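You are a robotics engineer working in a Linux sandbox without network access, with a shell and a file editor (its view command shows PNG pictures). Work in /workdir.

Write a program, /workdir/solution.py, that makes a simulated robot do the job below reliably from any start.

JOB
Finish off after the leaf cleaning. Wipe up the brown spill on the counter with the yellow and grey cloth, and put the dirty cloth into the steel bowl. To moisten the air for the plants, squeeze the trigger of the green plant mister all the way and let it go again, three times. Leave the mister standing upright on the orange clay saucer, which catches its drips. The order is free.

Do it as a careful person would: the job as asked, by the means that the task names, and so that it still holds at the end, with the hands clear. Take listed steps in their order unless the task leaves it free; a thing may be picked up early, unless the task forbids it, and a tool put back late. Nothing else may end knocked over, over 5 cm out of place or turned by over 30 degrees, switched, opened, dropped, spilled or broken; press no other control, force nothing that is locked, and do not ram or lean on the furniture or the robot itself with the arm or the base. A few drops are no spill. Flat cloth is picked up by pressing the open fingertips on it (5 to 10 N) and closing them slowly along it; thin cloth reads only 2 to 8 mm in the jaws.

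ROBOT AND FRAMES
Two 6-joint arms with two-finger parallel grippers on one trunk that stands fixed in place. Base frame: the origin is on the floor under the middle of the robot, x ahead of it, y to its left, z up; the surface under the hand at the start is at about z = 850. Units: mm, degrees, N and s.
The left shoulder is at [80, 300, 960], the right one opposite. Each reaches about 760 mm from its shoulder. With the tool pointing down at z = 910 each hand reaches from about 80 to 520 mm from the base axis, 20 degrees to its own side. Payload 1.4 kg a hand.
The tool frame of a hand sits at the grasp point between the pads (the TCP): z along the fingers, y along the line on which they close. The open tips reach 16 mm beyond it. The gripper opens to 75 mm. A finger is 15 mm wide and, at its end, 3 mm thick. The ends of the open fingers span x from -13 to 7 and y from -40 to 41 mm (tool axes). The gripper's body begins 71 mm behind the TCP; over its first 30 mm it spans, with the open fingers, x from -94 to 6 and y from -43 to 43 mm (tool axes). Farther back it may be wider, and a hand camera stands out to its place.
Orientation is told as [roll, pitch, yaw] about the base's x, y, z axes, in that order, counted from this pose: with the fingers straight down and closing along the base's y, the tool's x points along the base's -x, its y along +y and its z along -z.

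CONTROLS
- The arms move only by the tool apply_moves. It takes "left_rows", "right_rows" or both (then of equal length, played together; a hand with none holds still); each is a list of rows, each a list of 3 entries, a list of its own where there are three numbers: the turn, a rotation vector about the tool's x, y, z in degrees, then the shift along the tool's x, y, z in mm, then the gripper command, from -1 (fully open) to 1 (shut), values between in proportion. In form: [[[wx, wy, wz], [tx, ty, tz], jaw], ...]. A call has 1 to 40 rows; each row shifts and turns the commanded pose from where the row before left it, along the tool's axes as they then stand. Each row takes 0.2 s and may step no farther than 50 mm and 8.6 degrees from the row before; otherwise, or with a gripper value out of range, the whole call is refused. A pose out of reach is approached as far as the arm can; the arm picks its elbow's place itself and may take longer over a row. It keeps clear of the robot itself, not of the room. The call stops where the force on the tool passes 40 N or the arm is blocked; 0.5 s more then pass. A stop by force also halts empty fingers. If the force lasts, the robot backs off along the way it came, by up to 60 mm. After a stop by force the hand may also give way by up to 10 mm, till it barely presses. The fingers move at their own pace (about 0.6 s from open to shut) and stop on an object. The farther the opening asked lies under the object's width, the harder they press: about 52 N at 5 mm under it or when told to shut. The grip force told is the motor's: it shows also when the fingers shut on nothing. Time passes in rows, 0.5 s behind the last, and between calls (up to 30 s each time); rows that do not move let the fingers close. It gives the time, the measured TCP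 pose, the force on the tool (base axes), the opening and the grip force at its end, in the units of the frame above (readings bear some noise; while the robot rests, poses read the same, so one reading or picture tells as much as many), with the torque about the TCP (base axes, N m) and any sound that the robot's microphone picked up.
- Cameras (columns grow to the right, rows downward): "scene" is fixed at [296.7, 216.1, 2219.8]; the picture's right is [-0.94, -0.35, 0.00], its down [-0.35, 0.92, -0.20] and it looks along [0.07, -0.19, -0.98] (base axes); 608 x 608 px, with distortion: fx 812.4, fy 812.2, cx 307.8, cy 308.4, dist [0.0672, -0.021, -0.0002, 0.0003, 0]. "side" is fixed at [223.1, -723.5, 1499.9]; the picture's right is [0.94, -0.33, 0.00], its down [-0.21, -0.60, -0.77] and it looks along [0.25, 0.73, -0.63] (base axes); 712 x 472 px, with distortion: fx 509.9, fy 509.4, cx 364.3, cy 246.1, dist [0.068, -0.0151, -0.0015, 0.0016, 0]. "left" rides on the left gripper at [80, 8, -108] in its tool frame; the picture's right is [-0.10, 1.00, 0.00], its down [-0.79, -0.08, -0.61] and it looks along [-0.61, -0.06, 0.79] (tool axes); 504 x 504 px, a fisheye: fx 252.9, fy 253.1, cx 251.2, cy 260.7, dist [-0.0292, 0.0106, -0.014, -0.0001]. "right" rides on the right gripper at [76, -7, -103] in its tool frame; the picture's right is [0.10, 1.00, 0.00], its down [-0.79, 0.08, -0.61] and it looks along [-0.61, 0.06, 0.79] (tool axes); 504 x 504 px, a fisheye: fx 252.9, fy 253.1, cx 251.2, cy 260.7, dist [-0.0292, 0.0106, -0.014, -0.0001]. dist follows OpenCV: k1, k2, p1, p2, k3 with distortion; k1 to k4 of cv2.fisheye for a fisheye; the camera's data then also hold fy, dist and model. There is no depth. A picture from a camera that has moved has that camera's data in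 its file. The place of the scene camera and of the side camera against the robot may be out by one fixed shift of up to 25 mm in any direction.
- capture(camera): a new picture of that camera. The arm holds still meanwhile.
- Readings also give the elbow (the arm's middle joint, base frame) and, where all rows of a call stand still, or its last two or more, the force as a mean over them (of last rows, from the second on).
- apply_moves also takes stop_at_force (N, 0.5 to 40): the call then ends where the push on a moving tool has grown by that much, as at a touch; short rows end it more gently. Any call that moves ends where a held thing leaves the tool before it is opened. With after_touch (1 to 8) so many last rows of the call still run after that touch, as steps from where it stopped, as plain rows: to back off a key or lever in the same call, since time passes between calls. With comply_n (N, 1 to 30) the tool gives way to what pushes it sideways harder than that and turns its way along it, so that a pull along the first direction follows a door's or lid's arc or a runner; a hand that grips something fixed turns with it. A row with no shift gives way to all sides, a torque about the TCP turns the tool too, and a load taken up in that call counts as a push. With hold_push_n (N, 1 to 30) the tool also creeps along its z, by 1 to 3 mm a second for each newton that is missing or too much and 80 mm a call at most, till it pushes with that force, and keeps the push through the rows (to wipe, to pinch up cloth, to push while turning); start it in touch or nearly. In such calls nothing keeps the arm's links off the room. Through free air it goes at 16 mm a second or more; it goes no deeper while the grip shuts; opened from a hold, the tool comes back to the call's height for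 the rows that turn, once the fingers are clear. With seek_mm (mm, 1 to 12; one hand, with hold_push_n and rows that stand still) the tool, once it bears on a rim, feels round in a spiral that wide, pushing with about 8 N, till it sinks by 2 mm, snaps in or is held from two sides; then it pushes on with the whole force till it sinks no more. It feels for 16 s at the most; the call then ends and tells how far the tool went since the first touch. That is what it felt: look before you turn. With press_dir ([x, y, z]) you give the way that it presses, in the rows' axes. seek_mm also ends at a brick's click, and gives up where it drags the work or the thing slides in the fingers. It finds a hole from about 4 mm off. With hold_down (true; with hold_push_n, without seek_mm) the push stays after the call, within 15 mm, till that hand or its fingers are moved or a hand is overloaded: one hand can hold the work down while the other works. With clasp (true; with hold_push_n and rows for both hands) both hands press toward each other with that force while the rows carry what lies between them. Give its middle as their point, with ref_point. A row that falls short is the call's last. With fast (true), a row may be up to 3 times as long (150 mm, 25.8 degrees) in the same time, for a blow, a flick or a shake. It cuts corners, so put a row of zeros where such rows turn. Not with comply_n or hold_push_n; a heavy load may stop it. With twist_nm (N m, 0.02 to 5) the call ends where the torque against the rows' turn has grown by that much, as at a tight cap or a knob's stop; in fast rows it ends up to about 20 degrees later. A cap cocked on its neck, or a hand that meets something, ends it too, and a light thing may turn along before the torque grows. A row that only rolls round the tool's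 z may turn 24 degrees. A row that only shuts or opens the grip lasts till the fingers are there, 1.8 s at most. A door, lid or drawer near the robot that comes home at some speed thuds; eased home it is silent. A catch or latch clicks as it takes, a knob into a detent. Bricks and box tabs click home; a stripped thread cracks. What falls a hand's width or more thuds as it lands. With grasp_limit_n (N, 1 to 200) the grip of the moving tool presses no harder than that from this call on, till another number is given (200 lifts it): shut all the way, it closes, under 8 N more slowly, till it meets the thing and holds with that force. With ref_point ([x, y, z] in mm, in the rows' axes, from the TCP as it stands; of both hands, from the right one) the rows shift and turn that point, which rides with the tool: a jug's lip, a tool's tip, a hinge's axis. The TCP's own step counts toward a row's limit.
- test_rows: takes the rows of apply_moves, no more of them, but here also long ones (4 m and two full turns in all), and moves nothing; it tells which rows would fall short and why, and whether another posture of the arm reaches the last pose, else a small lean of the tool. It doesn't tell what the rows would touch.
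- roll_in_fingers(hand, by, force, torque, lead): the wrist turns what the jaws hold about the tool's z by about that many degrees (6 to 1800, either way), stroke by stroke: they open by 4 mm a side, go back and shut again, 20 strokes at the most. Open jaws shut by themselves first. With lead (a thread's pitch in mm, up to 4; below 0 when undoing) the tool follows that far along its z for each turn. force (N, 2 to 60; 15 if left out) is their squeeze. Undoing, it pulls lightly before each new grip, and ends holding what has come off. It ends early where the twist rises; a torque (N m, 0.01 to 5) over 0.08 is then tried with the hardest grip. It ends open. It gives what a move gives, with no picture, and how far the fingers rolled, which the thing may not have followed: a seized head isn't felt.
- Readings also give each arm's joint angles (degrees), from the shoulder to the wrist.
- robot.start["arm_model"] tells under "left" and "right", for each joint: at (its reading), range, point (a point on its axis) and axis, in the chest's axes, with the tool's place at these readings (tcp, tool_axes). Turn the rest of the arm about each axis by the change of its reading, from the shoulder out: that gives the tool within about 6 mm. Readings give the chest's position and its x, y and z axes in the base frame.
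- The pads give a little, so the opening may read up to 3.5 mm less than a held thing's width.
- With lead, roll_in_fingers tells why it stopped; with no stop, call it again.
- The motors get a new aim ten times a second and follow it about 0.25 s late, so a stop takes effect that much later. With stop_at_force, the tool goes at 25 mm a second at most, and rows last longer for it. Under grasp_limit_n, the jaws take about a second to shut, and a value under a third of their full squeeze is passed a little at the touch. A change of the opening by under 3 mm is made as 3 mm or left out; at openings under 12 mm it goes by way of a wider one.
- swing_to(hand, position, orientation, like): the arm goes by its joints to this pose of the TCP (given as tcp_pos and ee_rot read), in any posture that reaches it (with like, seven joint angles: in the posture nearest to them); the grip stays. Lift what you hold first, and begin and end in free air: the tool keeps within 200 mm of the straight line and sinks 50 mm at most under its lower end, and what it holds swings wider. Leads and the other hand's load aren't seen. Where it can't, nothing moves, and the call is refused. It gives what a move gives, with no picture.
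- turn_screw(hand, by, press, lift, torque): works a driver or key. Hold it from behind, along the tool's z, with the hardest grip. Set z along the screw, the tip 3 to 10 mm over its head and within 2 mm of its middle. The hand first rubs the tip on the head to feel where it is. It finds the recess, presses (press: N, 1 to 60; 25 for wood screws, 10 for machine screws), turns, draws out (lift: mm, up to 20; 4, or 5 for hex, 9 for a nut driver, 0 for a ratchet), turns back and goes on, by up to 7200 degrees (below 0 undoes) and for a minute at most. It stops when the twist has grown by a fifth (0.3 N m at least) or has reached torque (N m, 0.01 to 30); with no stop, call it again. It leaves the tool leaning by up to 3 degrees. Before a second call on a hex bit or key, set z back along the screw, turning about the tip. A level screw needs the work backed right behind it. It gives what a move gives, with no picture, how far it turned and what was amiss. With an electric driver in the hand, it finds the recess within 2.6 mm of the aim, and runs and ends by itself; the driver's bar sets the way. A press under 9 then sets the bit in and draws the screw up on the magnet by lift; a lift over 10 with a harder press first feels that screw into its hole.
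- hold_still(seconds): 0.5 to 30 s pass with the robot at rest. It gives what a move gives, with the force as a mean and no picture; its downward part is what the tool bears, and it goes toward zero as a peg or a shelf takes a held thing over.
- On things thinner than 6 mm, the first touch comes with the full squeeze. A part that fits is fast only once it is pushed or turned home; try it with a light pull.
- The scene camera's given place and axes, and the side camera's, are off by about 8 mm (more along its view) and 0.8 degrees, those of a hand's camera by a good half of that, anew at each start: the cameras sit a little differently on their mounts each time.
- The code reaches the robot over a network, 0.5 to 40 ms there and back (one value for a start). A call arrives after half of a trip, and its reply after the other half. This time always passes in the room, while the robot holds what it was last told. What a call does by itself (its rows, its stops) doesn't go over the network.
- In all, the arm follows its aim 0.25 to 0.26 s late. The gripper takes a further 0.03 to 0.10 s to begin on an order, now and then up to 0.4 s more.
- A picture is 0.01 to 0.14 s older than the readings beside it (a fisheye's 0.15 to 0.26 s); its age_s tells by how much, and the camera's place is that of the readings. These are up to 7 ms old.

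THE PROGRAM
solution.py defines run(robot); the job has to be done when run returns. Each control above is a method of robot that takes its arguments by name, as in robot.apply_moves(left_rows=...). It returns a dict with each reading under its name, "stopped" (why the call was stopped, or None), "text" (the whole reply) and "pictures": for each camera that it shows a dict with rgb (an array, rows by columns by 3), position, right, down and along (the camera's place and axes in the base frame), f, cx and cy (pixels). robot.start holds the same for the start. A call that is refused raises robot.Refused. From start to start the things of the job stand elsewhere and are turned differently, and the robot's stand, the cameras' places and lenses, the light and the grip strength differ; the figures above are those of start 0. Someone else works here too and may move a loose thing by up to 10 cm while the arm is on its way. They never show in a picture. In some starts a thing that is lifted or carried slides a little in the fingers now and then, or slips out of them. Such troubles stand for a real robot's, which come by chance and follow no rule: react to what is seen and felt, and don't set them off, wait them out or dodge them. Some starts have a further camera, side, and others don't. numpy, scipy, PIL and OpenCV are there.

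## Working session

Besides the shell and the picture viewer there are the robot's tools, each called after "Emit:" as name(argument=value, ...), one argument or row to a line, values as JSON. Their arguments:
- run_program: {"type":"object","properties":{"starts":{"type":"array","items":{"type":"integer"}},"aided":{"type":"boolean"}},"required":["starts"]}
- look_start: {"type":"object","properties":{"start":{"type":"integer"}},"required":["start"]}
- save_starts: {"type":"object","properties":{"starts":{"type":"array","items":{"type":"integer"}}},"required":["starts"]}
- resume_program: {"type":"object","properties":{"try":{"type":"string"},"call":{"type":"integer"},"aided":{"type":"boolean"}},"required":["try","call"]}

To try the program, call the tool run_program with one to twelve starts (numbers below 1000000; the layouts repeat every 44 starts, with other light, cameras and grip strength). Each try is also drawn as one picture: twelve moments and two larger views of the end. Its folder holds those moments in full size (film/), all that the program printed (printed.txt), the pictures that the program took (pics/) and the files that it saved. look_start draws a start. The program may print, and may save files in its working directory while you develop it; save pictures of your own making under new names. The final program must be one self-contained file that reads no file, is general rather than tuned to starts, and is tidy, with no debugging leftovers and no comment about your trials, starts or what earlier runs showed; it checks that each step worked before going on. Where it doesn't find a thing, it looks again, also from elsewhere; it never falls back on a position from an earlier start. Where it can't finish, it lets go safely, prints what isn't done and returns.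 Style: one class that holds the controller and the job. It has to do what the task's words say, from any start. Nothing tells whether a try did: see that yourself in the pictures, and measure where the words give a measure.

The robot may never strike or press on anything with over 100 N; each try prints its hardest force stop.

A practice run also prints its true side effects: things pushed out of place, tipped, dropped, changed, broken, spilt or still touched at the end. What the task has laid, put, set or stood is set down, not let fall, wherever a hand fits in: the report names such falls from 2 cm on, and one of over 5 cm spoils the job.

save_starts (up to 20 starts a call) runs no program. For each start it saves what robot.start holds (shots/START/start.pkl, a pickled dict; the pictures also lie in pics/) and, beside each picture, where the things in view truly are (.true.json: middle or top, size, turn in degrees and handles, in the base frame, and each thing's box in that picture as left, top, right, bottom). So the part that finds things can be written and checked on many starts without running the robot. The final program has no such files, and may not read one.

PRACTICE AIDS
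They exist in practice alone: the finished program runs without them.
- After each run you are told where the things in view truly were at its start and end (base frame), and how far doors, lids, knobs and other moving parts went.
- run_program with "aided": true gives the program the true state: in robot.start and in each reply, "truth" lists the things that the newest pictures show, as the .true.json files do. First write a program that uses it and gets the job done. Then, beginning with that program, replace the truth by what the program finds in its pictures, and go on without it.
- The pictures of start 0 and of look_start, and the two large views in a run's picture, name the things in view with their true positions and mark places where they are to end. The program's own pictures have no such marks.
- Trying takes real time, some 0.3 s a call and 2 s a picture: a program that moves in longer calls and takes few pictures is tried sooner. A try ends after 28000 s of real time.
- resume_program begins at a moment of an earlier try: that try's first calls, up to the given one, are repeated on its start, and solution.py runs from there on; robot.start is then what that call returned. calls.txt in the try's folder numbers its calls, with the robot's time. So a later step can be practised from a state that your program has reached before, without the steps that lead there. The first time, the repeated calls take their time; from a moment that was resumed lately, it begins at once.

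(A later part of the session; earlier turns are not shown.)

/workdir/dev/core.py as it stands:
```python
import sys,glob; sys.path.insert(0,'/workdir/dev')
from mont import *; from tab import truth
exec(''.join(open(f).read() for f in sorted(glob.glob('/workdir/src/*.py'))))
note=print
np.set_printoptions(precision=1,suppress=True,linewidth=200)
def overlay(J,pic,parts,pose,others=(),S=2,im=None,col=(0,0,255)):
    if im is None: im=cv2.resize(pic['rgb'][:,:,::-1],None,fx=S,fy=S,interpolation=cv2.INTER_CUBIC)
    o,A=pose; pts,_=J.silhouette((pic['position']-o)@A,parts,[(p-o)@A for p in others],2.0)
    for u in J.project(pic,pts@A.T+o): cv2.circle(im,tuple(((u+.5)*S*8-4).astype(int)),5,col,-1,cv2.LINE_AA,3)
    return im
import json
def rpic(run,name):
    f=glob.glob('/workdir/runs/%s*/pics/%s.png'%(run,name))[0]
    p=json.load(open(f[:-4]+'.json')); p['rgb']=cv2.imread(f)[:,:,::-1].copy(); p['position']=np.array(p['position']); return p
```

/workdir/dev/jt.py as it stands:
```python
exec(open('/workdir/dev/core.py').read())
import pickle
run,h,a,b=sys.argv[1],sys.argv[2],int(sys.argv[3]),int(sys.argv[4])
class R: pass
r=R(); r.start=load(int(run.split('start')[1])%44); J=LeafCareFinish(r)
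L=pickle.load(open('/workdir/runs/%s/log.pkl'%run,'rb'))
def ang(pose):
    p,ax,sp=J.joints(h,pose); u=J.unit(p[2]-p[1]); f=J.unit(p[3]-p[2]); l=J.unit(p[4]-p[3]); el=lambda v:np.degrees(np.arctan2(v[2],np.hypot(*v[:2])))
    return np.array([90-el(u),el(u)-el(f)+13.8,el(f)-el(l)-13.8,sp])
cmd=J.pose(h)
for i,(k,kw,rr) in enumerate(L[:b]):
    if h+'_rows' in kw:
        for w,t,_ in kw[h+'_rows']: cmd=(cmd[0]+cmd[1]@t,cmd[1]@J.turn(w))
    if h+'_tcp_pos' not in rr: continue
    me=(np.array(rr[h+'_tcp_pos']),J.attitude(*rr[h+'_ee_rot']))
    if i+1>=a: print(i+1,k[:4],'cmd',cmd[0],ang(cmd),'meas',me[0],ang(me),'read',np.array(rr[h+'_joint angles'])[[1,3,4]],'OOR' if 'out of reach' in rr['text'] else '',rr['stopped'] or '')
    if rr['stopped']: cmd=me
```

```bash
cd /workdir && python dev/jt.py 034_start113 right 72 112 | cut -c1-160; echo; python dev/jt.py 034_start157 right 68 100 | cut -c1-160; grep -c blocked runs/034_start113/notes.txt; grep -E "grip_mister|hoist|let_go|carry_way" runs/034_start113/notes.txt | cut -c1-50 | head -60
```

```text
73 appl cmd [ 636.5   52.2 1017.3] [ 49.7  74.8 -39.8  71.4] meas [ 633.3   52.4 1024.3] [ 48.8  75.6 -40.5  73.2] read [ 48.8  75.5 -40.5]  
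74 appl cmd [ 648.5   52.5 1017.1] [ 52.   70.6 -37.9  62.1] meas [ 646.3   52.4 1024.7] [ 51.2  71.1 -38.6  63.1] read [ 51.2  71.1 -38.5]  
75 hold cmd [ 648.5   52.5 1017.1] [ 52.   70.6 -37.9  62.1] meas [ 646.3   52.3 1024.7] [ 51.2  71.1 -38.6  63.2] read [ 51.2  71.1 -38.5]  
77 appl cmd [ 648.5   52.5 1017.1] [ 52.   70.6 -37.9  62.1] meas [ 646.8   52.6 1024.4] [ 51.2  70.7 -37.9  62.4] read [ 51.3  70.6 -37.9]  
78 hold cmd [ 648.5   52.5 1017.1] [ 52.   70.6 -37.9  62.1] meas [ 646.8   52.7 1024.4] [ 51.3  70.7 -37.9  62.3] read [ 51.3  70.6 -37.9]  
80 appl cmd [ 647.9   52.7 1033.9] [ 51.   70.5 -39.3  61.8] meas [ 646.9   52.3 1025.5] [ 51.2  70.6 -37.8  62.2] read [ 51.2  70.5 -37.7]  
81 appl cmd [ 647.3   52.9 1050.6] [ 50.3  70.1 -40.5  61.1] meas [ 646.4   53.1 1027. ] [ 51.1  70.6 -37.9  62.1] read [ 51.1  70.5 -37.8]  
82 appl cmd [ 646.6   53.1 1067.3] [ 49.6  69.5 -41.7  59.8] meas [ 645.6   54.9 1025.2] [ 51.2  70.5 -37.6  61.9] read [ 51.3  70.4 -37.6]  stopped in row 1 (r
83 appl cmd [ 645.2   54.9 1048.2] [ 50.1  70.2 -39.7  61.3] meas [ 646.2   54.3 1027. ] [ 51.2  70.4 -37.7  61.7] read [ 51.2  70.4 -37.7]  
84 appl cmd [ 644.8   54.9 1071.1] [ 49.3  69.5 -41.6  59.7] meas [ 645.6   54.9 1025.5] [ 51.2  70.6 -37.9  62.2] read [ 51.3  70.5 -37.8]  stopped in row 1 (r
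85 appl cmd [ 645.2   54.9 1048.5] [ 50.1  70.4 -40.   61.6] meas [ 645.4   55.2 1027.3] [ 51.1  70.5 -37.9  62. ] read [ 51.1  70.5 -37.9]  
86 appl cmd [ 644.8   54.9 1071.5] [ 49.2  69.6 -41.9  60. ] meas [ 645.7   54.2 1028.7] [ 51.   70.7 -38.2  62.3] read [ 51.1  70.5 -38.1]  
87 appl cmd [ 643.8   54.4 1088.5] [ 47.9  68.1 -39.2  56.9] meas [ 646.2   55.2 1026.1] [ 51.1  69.4 -35.   59.5] read [ 51.1  69.3 -35. ]  stopped in row 1 (r
88 appl cmd [ 645.9   55.2 1049.1] [ 50.   69.1 -37.1  58.9] meas [ 645.7   55.8 1027.9] [ 51.   69.4 -35.2  59.6] read [ 51.   69.3 -35.1]  
89 appl cmd [ 645.7   55.3 1072. ] [ 49.1  68.3 -38.9  57.4] meas [ 645.7   56.2 1031.2] [ 51.   69.2 -35.7  59.2] read [ 51.   69.2 -35.7]  
90 appl cmd [ 645.1   54.3 1088.8] [ 47.9  66.8 -36.3  54.2] meas [ 646.1   55.8 1026.3] [ 51.   68.4 -32.6  57.5] read [ 51.   68.3 -32.5]  stopped in row 1 (r
91 appl cmd [ 645.7   55.5 1036.2] [ 50.6  69.6 -36.7  60. ] meas [ 645.7   55.9 1027.1] [ 51.   69.2 -34.6  59.1] read [ 51.   69.1 -34.6]  
92 appl cmd [ 646.5   55.6 1036.4] [ 50.8  69.7 -37.7  60.3] meas [ 646.    55.6 1026.5] [ 51.2  69.2 -34.9  59.1] read [ 51.2  69.2 -34.9]  
93 appl cmd [ 646.7   56.7 1016.8] [ 52.2  70.3 -38.   61.6] meas [ 647.    55.5 1024.7] [ 51.7  69.8 -37.3  60.4] read [ 51.7  69.7 -37.2]  
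94 appl cmd [ 647.    55.5 1024.7] [ 51.7  69.8 -37.3  60.4] meas [ 647.3   54.9 1025.7] [ 51.6  69.7 -37.1  60.2] read [ 51.6  69.7 -37.1]  
95 appl cmd [ 647.    55.5 1024.7] [ 51.7  69.8 -37.3  60.4] meas [ 647.3   54.8 1025.6] [ 51.6  69.7 -37.2  60.3] read [ 51.6  69.7 -37.1]  
96 appl cmd [ 647.    55.5 1024.7] [ 51.7  69.8 -37.3  60.4] meas [ 647.    55.7 1026.8] [ 51.6  69.7 -37.4  60.2] read [ 51.6  69.7 -37.4]  
97 hold cmd [ 647.    55.5 1024.7] [ 51.7  69.8 -37.3  60.4] meas [ 647.    55.7 1026.9] [ 51.6  69.7 -37.4  60.2] read [ 51.6  69.7 -37.4]  
100 appl cmd [ 570.5   53.8 1178.4] [ 31.4  68.6 -15.8  57.9] meas [ 569.6   53.3 1175.7] [ 30.9  71.2 -19.3  63.3] read [ 30.9  71.1 -19.3]  
101 appl cmd [ 259.5 -467.  1107.1] [38.1 40.1 45.5 44.7] meas [ 258.  -467.5 1095. ] [39.8 40.6 42.8 42.6] read [-39.7 120.1  42.9]  
104 appl cmd [ 349.5 -248.2 1093.7] [32.9 55.9 35.2 80.3] meas [ 346.2 -250.  1086.1] [34.9 55.2 33.1 74.1] read [-34.9 124.9  33.1]  
106 appl cmd [ 437.   -28.  1088.5] [  2.9 102.9  10.5  70.3] meas [ 434.8  -32.1 1089.7] [  1.2 105.7   7.4  69.8] read [  1.2 105.7   7.5]  
108 appl cmd [ 525.9   44.  1019.4] [ 32.  105.8 -53.6  68.8] meas [ 526.3   44.9 1031.1] [ 31.7 105.5 -55.6  64.9] read [ 31.8 105.4 -55.6]  
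110 hold cmd [ 525.9   44.  1019.4] [ 32.  105.8 -53.6  68.8] meas [ 526.3   44.8 1030.9] [ 31.7 105.5 -55.6  64.9] read [ 31.8 105.4 -55.5]  
112 appl cmd [ 587.1   45.8 1018.4] [ 39.9  93.  -49.1  77.8] meas [ 585.9   46.5 1032.3] [ 39.3  93.  -51.   74. ] read [ 39.3  92.9 -50.9]  

68 appl cmd [ 647.5   57.7 1028. ] [ 52.   68.2 -35.8  57. ] meas [ 645.    55.8 1025.5] [ 51.5  70.2 -37.8  61.2] read [ 51.5  70.1 -37.7]  
69 hold cmd [ 647.5   57.7 1028. ] [ 52.   68.2 -35.8  57. ] meas [ 645.    55.8 1025.5] [ 51.5  70.2 -37.8  61.2] read [ 51.5  70.1 -37.7]  
71 appl cmd [ 647.2   57.5 1044.7] [ 51.1  68.2 -37.4  57. ] meas [ 645.2   55.4 1026.9] [ 51.4  70.2 -37.8  61.2] read [ 51.4  70.1 -37.7]  
72 appl cmd [ 646.9   57.4 1061.4] [ 50.3  67.9 -39.   56.5] meas [ 645.2   55.6 1027.9] [ 51.4  70.  -37.7  60.9] read [ 51.3  70.  -37.7]  
73 appl cmd [ 646.6   57.2 1078.1] [ 49.7  67.4 -40.4  55.4] meas [ 645.7   55.9 1028.8] [ 51.3  70.  -37.9  60.9] read [ 51.3  70.  -37.8]  
74 appl cmd [ 645.4   56.3 1095.4] [ 48.4  65.8 -37.7  52.3] meas [ 645.1   57.6 1032.1] [ 51.   68.9 -35.3  58.5] read [ 51.   68.8 -35.3]  
75 appl cmd [ 644.3   55.4 1112.7] [ 47.3  63.9 -34.8  48.6] meas [ 645.3   55.7 1050.8] [ 49.6  67.4 -32.8  55.5] read [ 49.5  67.5 -32.9]  
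76 appl cmd [ 643.2   54.5 1130.1] [ 46.4  61.6 -31.8  44.3] meas [ 644.6   56.8 1045.5] [ 49.6  65.4 -27.   51.5] read [ 49.6  65.4 -27. ]  stopped in row 1 (r
77 appl cmd [ 644.2   56.6 1068.4] [ 48.4  65.2 -29.1  51. ] meas [ 644.2   57.1 1047.7] [ 49.5  66.  -28.6  52.6] read [ 49.5  66.  -28.6]  
78 appl cmd [ 643.9   56.4 1091.3] [ 47.6  64.4 -31.   49.5] meas [ 645.8   56.8 1058.3] [ 49.3  65.4 -29.7  51.5] read [ 49.4  65.3 -29.6]  
79 appl cmd [ 643.8   56.9 1101.3] [ 47.3  62.5 -28.4  45.9] meas [ 647.2   57.7 1071. ] [ 49.1  63.5 -28.3  47.8] read [ 49.1  63.6 -28.3]  
80 appl cmd [ 643.7   57.4 1111.3] [ 47.   60.3 -25.8  42. ] meas [ 645.8   58.6 1077.4] [ 48.7  62.3 -26.   45.5] read [ 48.7  62.2 -26. ]  
81 appl cmd [ 644.4   55.7 1109. ] [ 47.1  60.  -24.8  41.5] meas [ 644.9   57.  1057.6] [ 49.1  62.2 -21.8  45.3] read [ 49.2  62.  -21.7]  stopped in row 1 (r
82 appl cmd [ 644.4   56.7 1080.5] [ 48.   61.9 -23.9  44.8] meas [ 644.9   57.5 1060.3] [ 49.1  62.6 -23.3  46.1] read [ 49.1  62.5 -23.2]  
83 appl cmd [ 644.    56.3 1103.3] [ 47.1  61.1 -25.7  43.4] meas [ 645.5   58.4 1068.8] [ 48.9  62.6 -25.   46.1] read [ 49.   62.4 -24.9]  
84 appl cmd [ 645.    56.2 1110.9] [ 47.3  58.8 -22.9  39.2] meas [ 645.6   58.3 1076.8] [ 48.7  61.4 -23.8  43.8] read [ 48.7  61.3 -23.8]  
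85 appl cmd [ 645.3   56.6 1109. ] [ 47.4  58.3 -21.9  38.4] meas [ 645.9   58.  1076.6] [ 48.7  61.  -23.   43.1] read [ 48.8  60.8 -22.9]  
86 appl cmd [ 645.1   56.9 1106.8] [ 47.5  57.9 -20.9  37.8] meas [ 645.2   58.5 1076.9] [ 48.7  60.3 -21.6  42. ] read [ 48.7  60.2 -21.5]  
87 hold cmd [ 645.1   56.9 1106.8] [ 47.5  57.9 -20.9  37.8] meas [ 645.6   57.8 1078.4] [ 48.6  60.2 -21.5  41.8] read [ 48.7  60.  -21.4]  
90 appl cmd [ 697.1  -44.4 1120.7] [ 42.4  70.  -33.9  60.9] meas [ 698.6  -42.  1084.5] [ 44.   71.5 -32.8  64.1] read [ 44.   71.4 -32.7]  
92 appl cmd [ 743.4 -154.3 1118.3] [ 44.4  67.  -32.5  54.5] meas [ 742.8 -156.1 1098.8] [ 44.6  69.  -32.5  58.8] read [ 44.6  69.  -32.5]  
94 appl cmd [ 696.6 -225.1 1097.6] [ 42.4  71.2 -33.3  56.5] meas [ 695.2 -224.6 1077.8] [ 43.2  74.6 -37.6  58.1] read [ 43.2  74.6 -37.6]  
96 hold cmd [ 696.6 -225.1 1097.6] [ 42.4  71.2 -33.3  56.5] meas [ 695.3 -225.5 1077.9] [ 43.1  74.7 -37.6  58.4] read [ 43.2  74.6 -37.6]  
99 appl cmd [ 690.8 -233.7 1107.3] [ 40.7  71.9 -32.1  54.5] meas [ 693.8 -234.  1077.5] [ 43.2  74.4 -36.9  55.3] read [ 43.1  74.4 -36.8]  
100 appl cmd [ 690.4 -229.8 1106.1] [ 40.6  71.8 -31.1  54.4] meas [ 693.4 -232.5 1077.2] [ 43.   74.7 -37.   55.6] read [ 43.1  74.6 -36.9]  
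48
#79 grip_mister right -> True
#90 hoist right -> False
#100 let_go_mister right -> None
#128 grip_mister right -> True
#138 hoist right -> False
#148 let_go_mister right -> None
#176 grip_mister right -> True
#189 hoist right -> False
#208 let_go_mister right -> None
#238 grip_mister right -> True
#252 hoist right -> False
#262 let_go_mister right -> None
#290 grip_mister right -> True
#303 hoist right -> False
#313 let_go_mister right -> None
#340 grip_mister right -> True
#352 hoist right -> False
#362 let_go_mister right -> None
#389 grip_mister right -> True
#401 hoist right -> False
#411 let_go_mister right -> None
#438 grip_mister right -> True
#451 hoist right -> False
#480 let_go_mister right -> None
#517 grip_mister right -> True
#528 hoist right -> False
#538 let_go_mister right -> None
#570 grip_mister right -> True
#578 hoist right -> False
#588 let_go_mister right -> None
#621 grip_mister right -> True
#630 hoist right -> False
#645 let_go_mister right -> None
#672 grip_mister right -> True
#682 hoist right -> False
#696 let_go_mister right -> None
#733 grip_mister right -> True
#738 hoist right -> True
#741 carry_way right -> ((46.3 -3 0) ([ 668.3   -0
#747 hoist right -> True
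#753 hoist right -> True
#796 let_go_mister right -> None
```

```bash
cd /workdir && ls && wc -l src/*.py && cat src/00_head.py src/10_geometry.py src/20_camera.py
```

```text
__pycache__
dev
pics
runs
shots
solution.py
src
start0
   91 src/00_head.py
   36 src/10_geometry.py
  128 src/20_camera.py
   32 src/30_models.py
  145 src/40_find.py
  360 src/50_arm.py
  444 src/60_mister.py
  225 src/70_cloth.py
   36 src/80_job.py
    4 src/90_run.py
 1501 total
"""Mist the air, stand the mister on its saucer, wipe up the spill and put the cloth in the bowl."""
import itertools

import cv2
import numpy as np
from scipy import ndimage, optimize
from scipy.spatial import ConvexHull
from scipy.spatial.transform import Rotation

HANDS = LEFT, RIGHT = 'left', 'right'
UP, LEVEL = np.array([0.0, 0.0, 1.0]), np.array([1.0, 1.0, 0.0])

# The things of the job (mm).
COUNTER = 850.0
BOWL_RADIUS, BOWL_HEIGHT = 130.0, 125.0
SAUCER_RADIUS, SAUCER_HEIGHT, SAUCER_FLOOR = 75.0, 28.0, 8.0
BOTTLE_RADIUS = 33.0
LEAF_HEIGHT, LEAF_SPREAD = 180.0, 70.0

# The part of the counter that is searched, as a grid of x and y.
PLAN_STEP = 2.5
PLAN = np.stack(np.meshgrid(np.arange(170, 1020, PLAN_STEP), np.arange(-570, 520, PLAN_STEP), indexing='ij'), -1)

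# Pictures.
FISHEYE_RIM = 1.06
EDGE_FLOOR = 2.0

# The arm and its hand (mm). A finger section is its z, its least x and its thickness.
SHOULDER_OFFSET, UPPER_ARM, FOREARM, WRIST_LINK = 20.0, 264.0, 252.3, 74.0
WRIST_TO_TCP = np.array([44.0, 0.0, 166.3])
FINGER_SECTIONS = ((15.1, -5.2, 2.8), (-9, -25.3, 6.4), (-36, -45.4, 17.5))
FULL_OPENING = 75.0
HAND_BALLS = np.array(
    [(80, 0, -108, 24), (52, 0, -113, 12), (28, 0, -117, 12), (-44, 0, -122, 33), (-95, 0, -166, 38)]
    + [(x, y, -86, 15) for x in (-82, -57, -31, -6) for y in (-31, 0, 31)]
    + [(x, y, z, 12) for x, z in ((-3, -55), (-28, -55), (-53, -60), (-3, -30), (-28, -30)) for y in (-40, 0, 40)]
    + [(-3, y, 4, 12) for y in (-30, 0, 30)], float)
ARM_RADII = np.array([33] * 7 + [72] + [33] * 7 + [42] + [40] * 8, float)
SOFTNESS = 1 / np.array([80e3, 68e3, 90e3, 11e3, 11e3, 11e3])
STICKING = np.radians([0.15, 0.5, 0.4, 0.45, 0.25, 0.15])
# Where the way is free to choose, the arm stays this far short of straight (mm).
EASY_SLACK = 10.0
# A hand that trails its command by more than this (mm) counts as blocked if a step doesn't move it.
LONGEST_LAG = 55.0

# Grips on the mister: where a point between the fingers' sloping upper edges comes to lie, toward the
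# nozzle and over the foot (mm), and how far the fingers point upward to keep that edge off the head (degrees).
EDGE_POINT, EDGE_SLOPE = np.array([-18.6, 0.0, -1.0]), 0.83
TRIGGER_GRIP = (16.0, 172.2, 15.0)
COLLAR_GRIPS = ((0.0, 167.0, 0.0), (0.0, 166.0, -6.0))
COLLAR_OPENING = 46.0
STAND_OFF = 120.0
MISTER_WEIGHT = 3.6
# The mister is carried this high, and the loaded arm may sink by so much on its way (mm).
CARRY_HEIGHT, LOADED_DIP = 45.0, 16.0
# At arm's length the mister is stood short of the saucer's middle (mm), and foot first (degrees).
STRETCHES = ((-3, 0), (2, 0), (5, 3), (7, 6), (10, 9), (13, 12), (18, 10), (17, 14))
SQUEEZES = 3

# Handling the cloth: heights of the TCP over the counter (mm) and forces (N).
CLOTH_TOUCH, CLOTH_HOVER, CLOTH_CLEAR = 20.0, 100.0, 310.0
PINCH_FORCE, WIPE_FORCE, CLOTH_WEIGHT = 7.0, 3.5, 0.3


class Unfinished(Exception):
    """A step could not be done."""


class LeafCareFinish:
    def __init__(self, robot):
        self.robot = robot
        self.readings = dict(robot.start)
        chest, chest_axes = np.array(robot.start['chest position']), np.array(robot.start['chest axes'])
        # Places are kept as the scene camera gives them; offset takes a hand's readings into that frame,
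        # and slant is the pitch and the roll by which they are off.
        self.offset = {hand: np.zeros(3) for hand in HANDS}
        self.slant = {hand: np.zeros(2) for hand in HANDS}
        self.placed = set()
        self.base, self.command, self.trim = {}, {}, {}
        self.load = dict.fromkeys(HANDS, 0.0)
        self.opening = dict.fromkeys(HANDS, FULL_OPENING)
        self.mount, self.mount_share = {}, dict.fromkeys(HANDS, 0.0)
        for hand in HANDS:
            points = chest + np.array(robot.start['arm_model'][hand]['point']) @ chest_axes
            self.base[hand] = np.r_[points[0, :2], points[1, 2]]
            self.command[hand], self.trim[hand] = self.read_pose(hand), np.zeros(6)
        self.bowl = self.saucer = self.mister = self.cloth = self.spill = self.leaves = None
        # The held mister's pose in the tool frame.
        self.hold = None
        self.squeezes = 0

    # ----------------------------------------------------------------- geometry

    @staticmethod
    def unit(vectors):
        vectors = np.asarray(vectors, float)
        return vectors / np.maximum(np.linalg.norm(vectors, axis=-1, keepdims=True), 1e-9)

    @staticmethod
    def dot(a, b):
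        return (a * b).sum(-1, keepdims=True)

    @staticmethod
    def turn(vector):
        """Rotation matrix of a rotation vector in degrees."""
        return Rotation.from_rotvec(np.asarray(vector, float), degrees=True).as_matrix()

    @staticmethod
    def turn_vector(matrix):
        return Rotation.from_matrix(matrix).as_rotvec(degrees=True)

    @staticmethod
    def attitude(roll, pitch, yaw):
        """Tool axes (as columns) for an orientation as the robot tells it."""
        return Rotation.from_euler('xyz', [roll, pitch, yaw], degrees=True).as_matrix() @ np.diag([-1.0, 1, -1])

    @staticmethod
    def lathe(profile, count=24):
        """Corners of a round part with this (height, radius) profile."""
        angles = np.arange(count) * 2 * np.pi / count
        return np.vstack([np.c_[r * np.cos(angles), r * np.sin(angles), np.full(count, h)] for h, r in profile])

    @staticmethod
    def prism(profile, half_width):
        """Corners of a flat-sided part with this (x, z) profile."""
        return np.array([[x, side * half_width, z] for x, z in profile for side in (-1, 1)], float)

    # ------------------------------------------------------------------ cameras

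    @staticmethod
    def project(pic, points):
        """Pixels of base-frame points."""
        axes = np.array([pic['right'], pic['down'], pic['along']])
        x, y, z = np.moveaxis((np.asarray(points, float) - pic['position']) @ axes.T, -1, 0)
        k = pic.get('dist', np.zeros(5))
        if pic.get('model') == 'fisheye':
            radius = np.maximum(np.hypot(x, y), 1e-9)
            angle = np.minimum(np.arctan2(radius, z), 1.35)
            gain = angle * np.polyval([k[3], k[2], k[1], k[0], 1], angle ** 2) / radius
            u, v = x * gain, y * gain
        else:
            a, b = x / np.maximum(z, 1), y / np.maximum(z, 1)
            r2 = np.minimum(a * a + b * b, 2.0)
            gain = np.polyval([k[4], k[1], k[0], 1], r2)
            u = a * gain + 2 * k[2] * a * b + k[3] * (r2 + 2 * a * a)
            v = b * gain + 2 * k[3] * a * b + k[2] * (r2 + 2 * b * b)
        return np.stack([pic['cx'] + pic['f'] * u, pic['cy'] + pic.get('fy', pic['f']) * v], -1)

    @staticmethod
    def in_view(pic, pixels, margin=2):
        """Which pixels lie in the lit part of the picture."""
        rows, columns = pic['rgb'].shape[:2]
        u, v = pixels[..., 0], pixels[..., 1]
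        seen = (u > margin) & (v > margin) & (u < columns - 1 - margin) & (v < rows - 1 - margin)
        if pic.get('model') == 'fisheye':
            seen &= np.hypot(u - pic['cx'], v - pic['cy']) < FISHEYE_RIM * pic['f'] - margin
        return seen

    @staticmethod
    def sample(image, pixels):
        """Bilinear values of a one-channel image."""
        return ndimage.map_coordinates(image, [pixels[..., 1], pixels[..., 0]], order=1, mode='nearest')

    @classmethod
    def silhouette(cls, eye, parts, others=(), spacing=3.0):
        """Points round the union of convex parts as seen from eye, and the edge's direction at each.

        Stretches that overlap one of the other parts are left out.
        """
        ahead = cls.unit(np.vstack(parts).mean(0) - eye)
        across = cls.unit(np.cross(ahead, np.eye(3)[np.argmin(abs(ahead))]))
        plane = np.array([across, np.cross(ahead, across)]).T

        def flat(points):
            return (points - eye) @ plane / np.maximum((points - eye) @ ahead, 5)[:, None]

        hulls = [ConvexHull(flat(part)) for part in [*parts, *others]]
        found = []
        for part, hull in zip(parts, hulls):
            loop = part[np.r_[hull.vertices, hull.vertices[0]]]
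            steps = np.diff(loop, axis=0)
            ends = np.cumsum(np.linalg.norm(steps, axis=1))
            marks = np.arange(spacing / 2, ends[-1], spacing)
            index = np.searchsorted(ends, marks)
            along = cls.unit(steps[index])
            points = loop[index + 1] - along * (ends[index] - marks)[:, None]
            slack = 1.0 / np.linalg.norm(points - eye, axis=1)
            free = np.ones(len(points), bool)
            for other in hulls:
                if other is not hull:
                    free &= (flat(points) @ other.equations[:, :2].T + other.equations[:, 2]).max(1) > slack
            found.append(np.hstack([points, along])[free])
        found = np.vstack(found)
        return found[:, :3], found[:, 3:]

    def edge_profiles(self, pic, image, points, along, reach):
        """How sharply the image falls outward across the edges, up to reach pixels off them."""
        pixels = self.project(pic, points)
        tangent = self.unit(self.project(pic, points + 0.5 * along) - pixels)
        normal = np.c_[tangent[:, 1], -tangent[:, 0]]
        offsets = np.arange(-reach - 2, reach + 2.01, 0.5)
        grid = pixels[:, None] + offsets[:, None] * normal[:, None]
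        values = sum(self.sample(image, grid + side * tangent[:, None]) for side in (-1, 0, 1)) / 3
        fall = -2 * ndimage.gaussian_filter1d(values, 1.6, axis=1, order=1, mode='nearest')
        return pixels, normal, offsets[3:-3], (fall * self.in_view(pic, grid, 4))[:, 3:-3]

    def fit_model(self, pic, layers, pose, slack, reaches, others=()):
        """Move a model till its outline lies on the picture's edges.

        layers: pairs of an image and the convex parts that are bright in it.
        slack: how far the pose may plausibly be off (mm along, degrees about the base's axes).
        others: base-frame parts that may hide the model.
        Returns the pose, the share of the outline that found its edge, and their strength.
        """
        slack = np.asarray(slack, float)

        def moved(x):
            return pose[0] + x[:3] * slack[:3], self.turn(x[3:] * slack[3:]) @ pose[1]

        def misses(x):
            origin, axes = moved(x)
            return ((self.project(pic, model @ axes.T + origin) - goal) * normal).sum(1)

        x = np.zeros(6)
        for reach in reaches:
            origin, axes = moved(x)
            eye = (pic['position'] - origin) @ axes
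            found = []
            for image, parts in layers:
                if image is None:
                    continue
                rest = [part for _, more in layers if more is not parts for part in more]
                rest += [(part - origin) @ axes for part in others]
                points, along = self.silhouette(eye, parts, rest)
                pixels, normal, offsets, fall = self.edge_profiles(
                    pic, image, points @ axes.T + origin, along @ axes.T, reach)
                best = 1 + np.argmax((fall * (1 - 0.4 * (offsets / reach) ** 2))[:, 1:-1], axis=1)
                before, peak, after = (fall[np.arange(len(best)), best + i] for i in (-1, 0, 1))
                fine = np.clip(0.25 * (after - before) / np.maximum(2 * peak - before - after, 1e-6), -0.5, 0.5)
                goal = pixels + (offsets[best] + fine)[:, None] * normal
                found.append(np.c_[points, goal, normal, peak][self.in_view(pic, pixels, 5)])
            found = np.vstack(found)
            if len(found) < 12:
                return pose, 0.0, 0.0
            model, goal, normal, peak = found[:, :3], found[:, 3:5], found[:, 5:7], found[:, 7]
            trust = np.clip(peak / max(0.5 * np.percentile(peak, 75), EDGE_FLOOR), 0, 1)
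            for _ in range(4):
                miss = misses(x)
                weight = trust / (1 + (miss / (0.3 * reach)) ** 2)
                jacobian = np.array([misses(x + 1e-3 * step) - miss for step in np.eye(6)]).T / 1e-3
                x -= np.linalg.solve(jacobian.T @ (weight[:, None] * jacobian) + np.eye(6),
                                     jacobian.T @ (weight * miss) + x)
        good = (abs(misses(x)) < 1.2) & (peak > EDGE_FLOOR)
        return moved(x), good.mean(), float((peak * good).mean())
```

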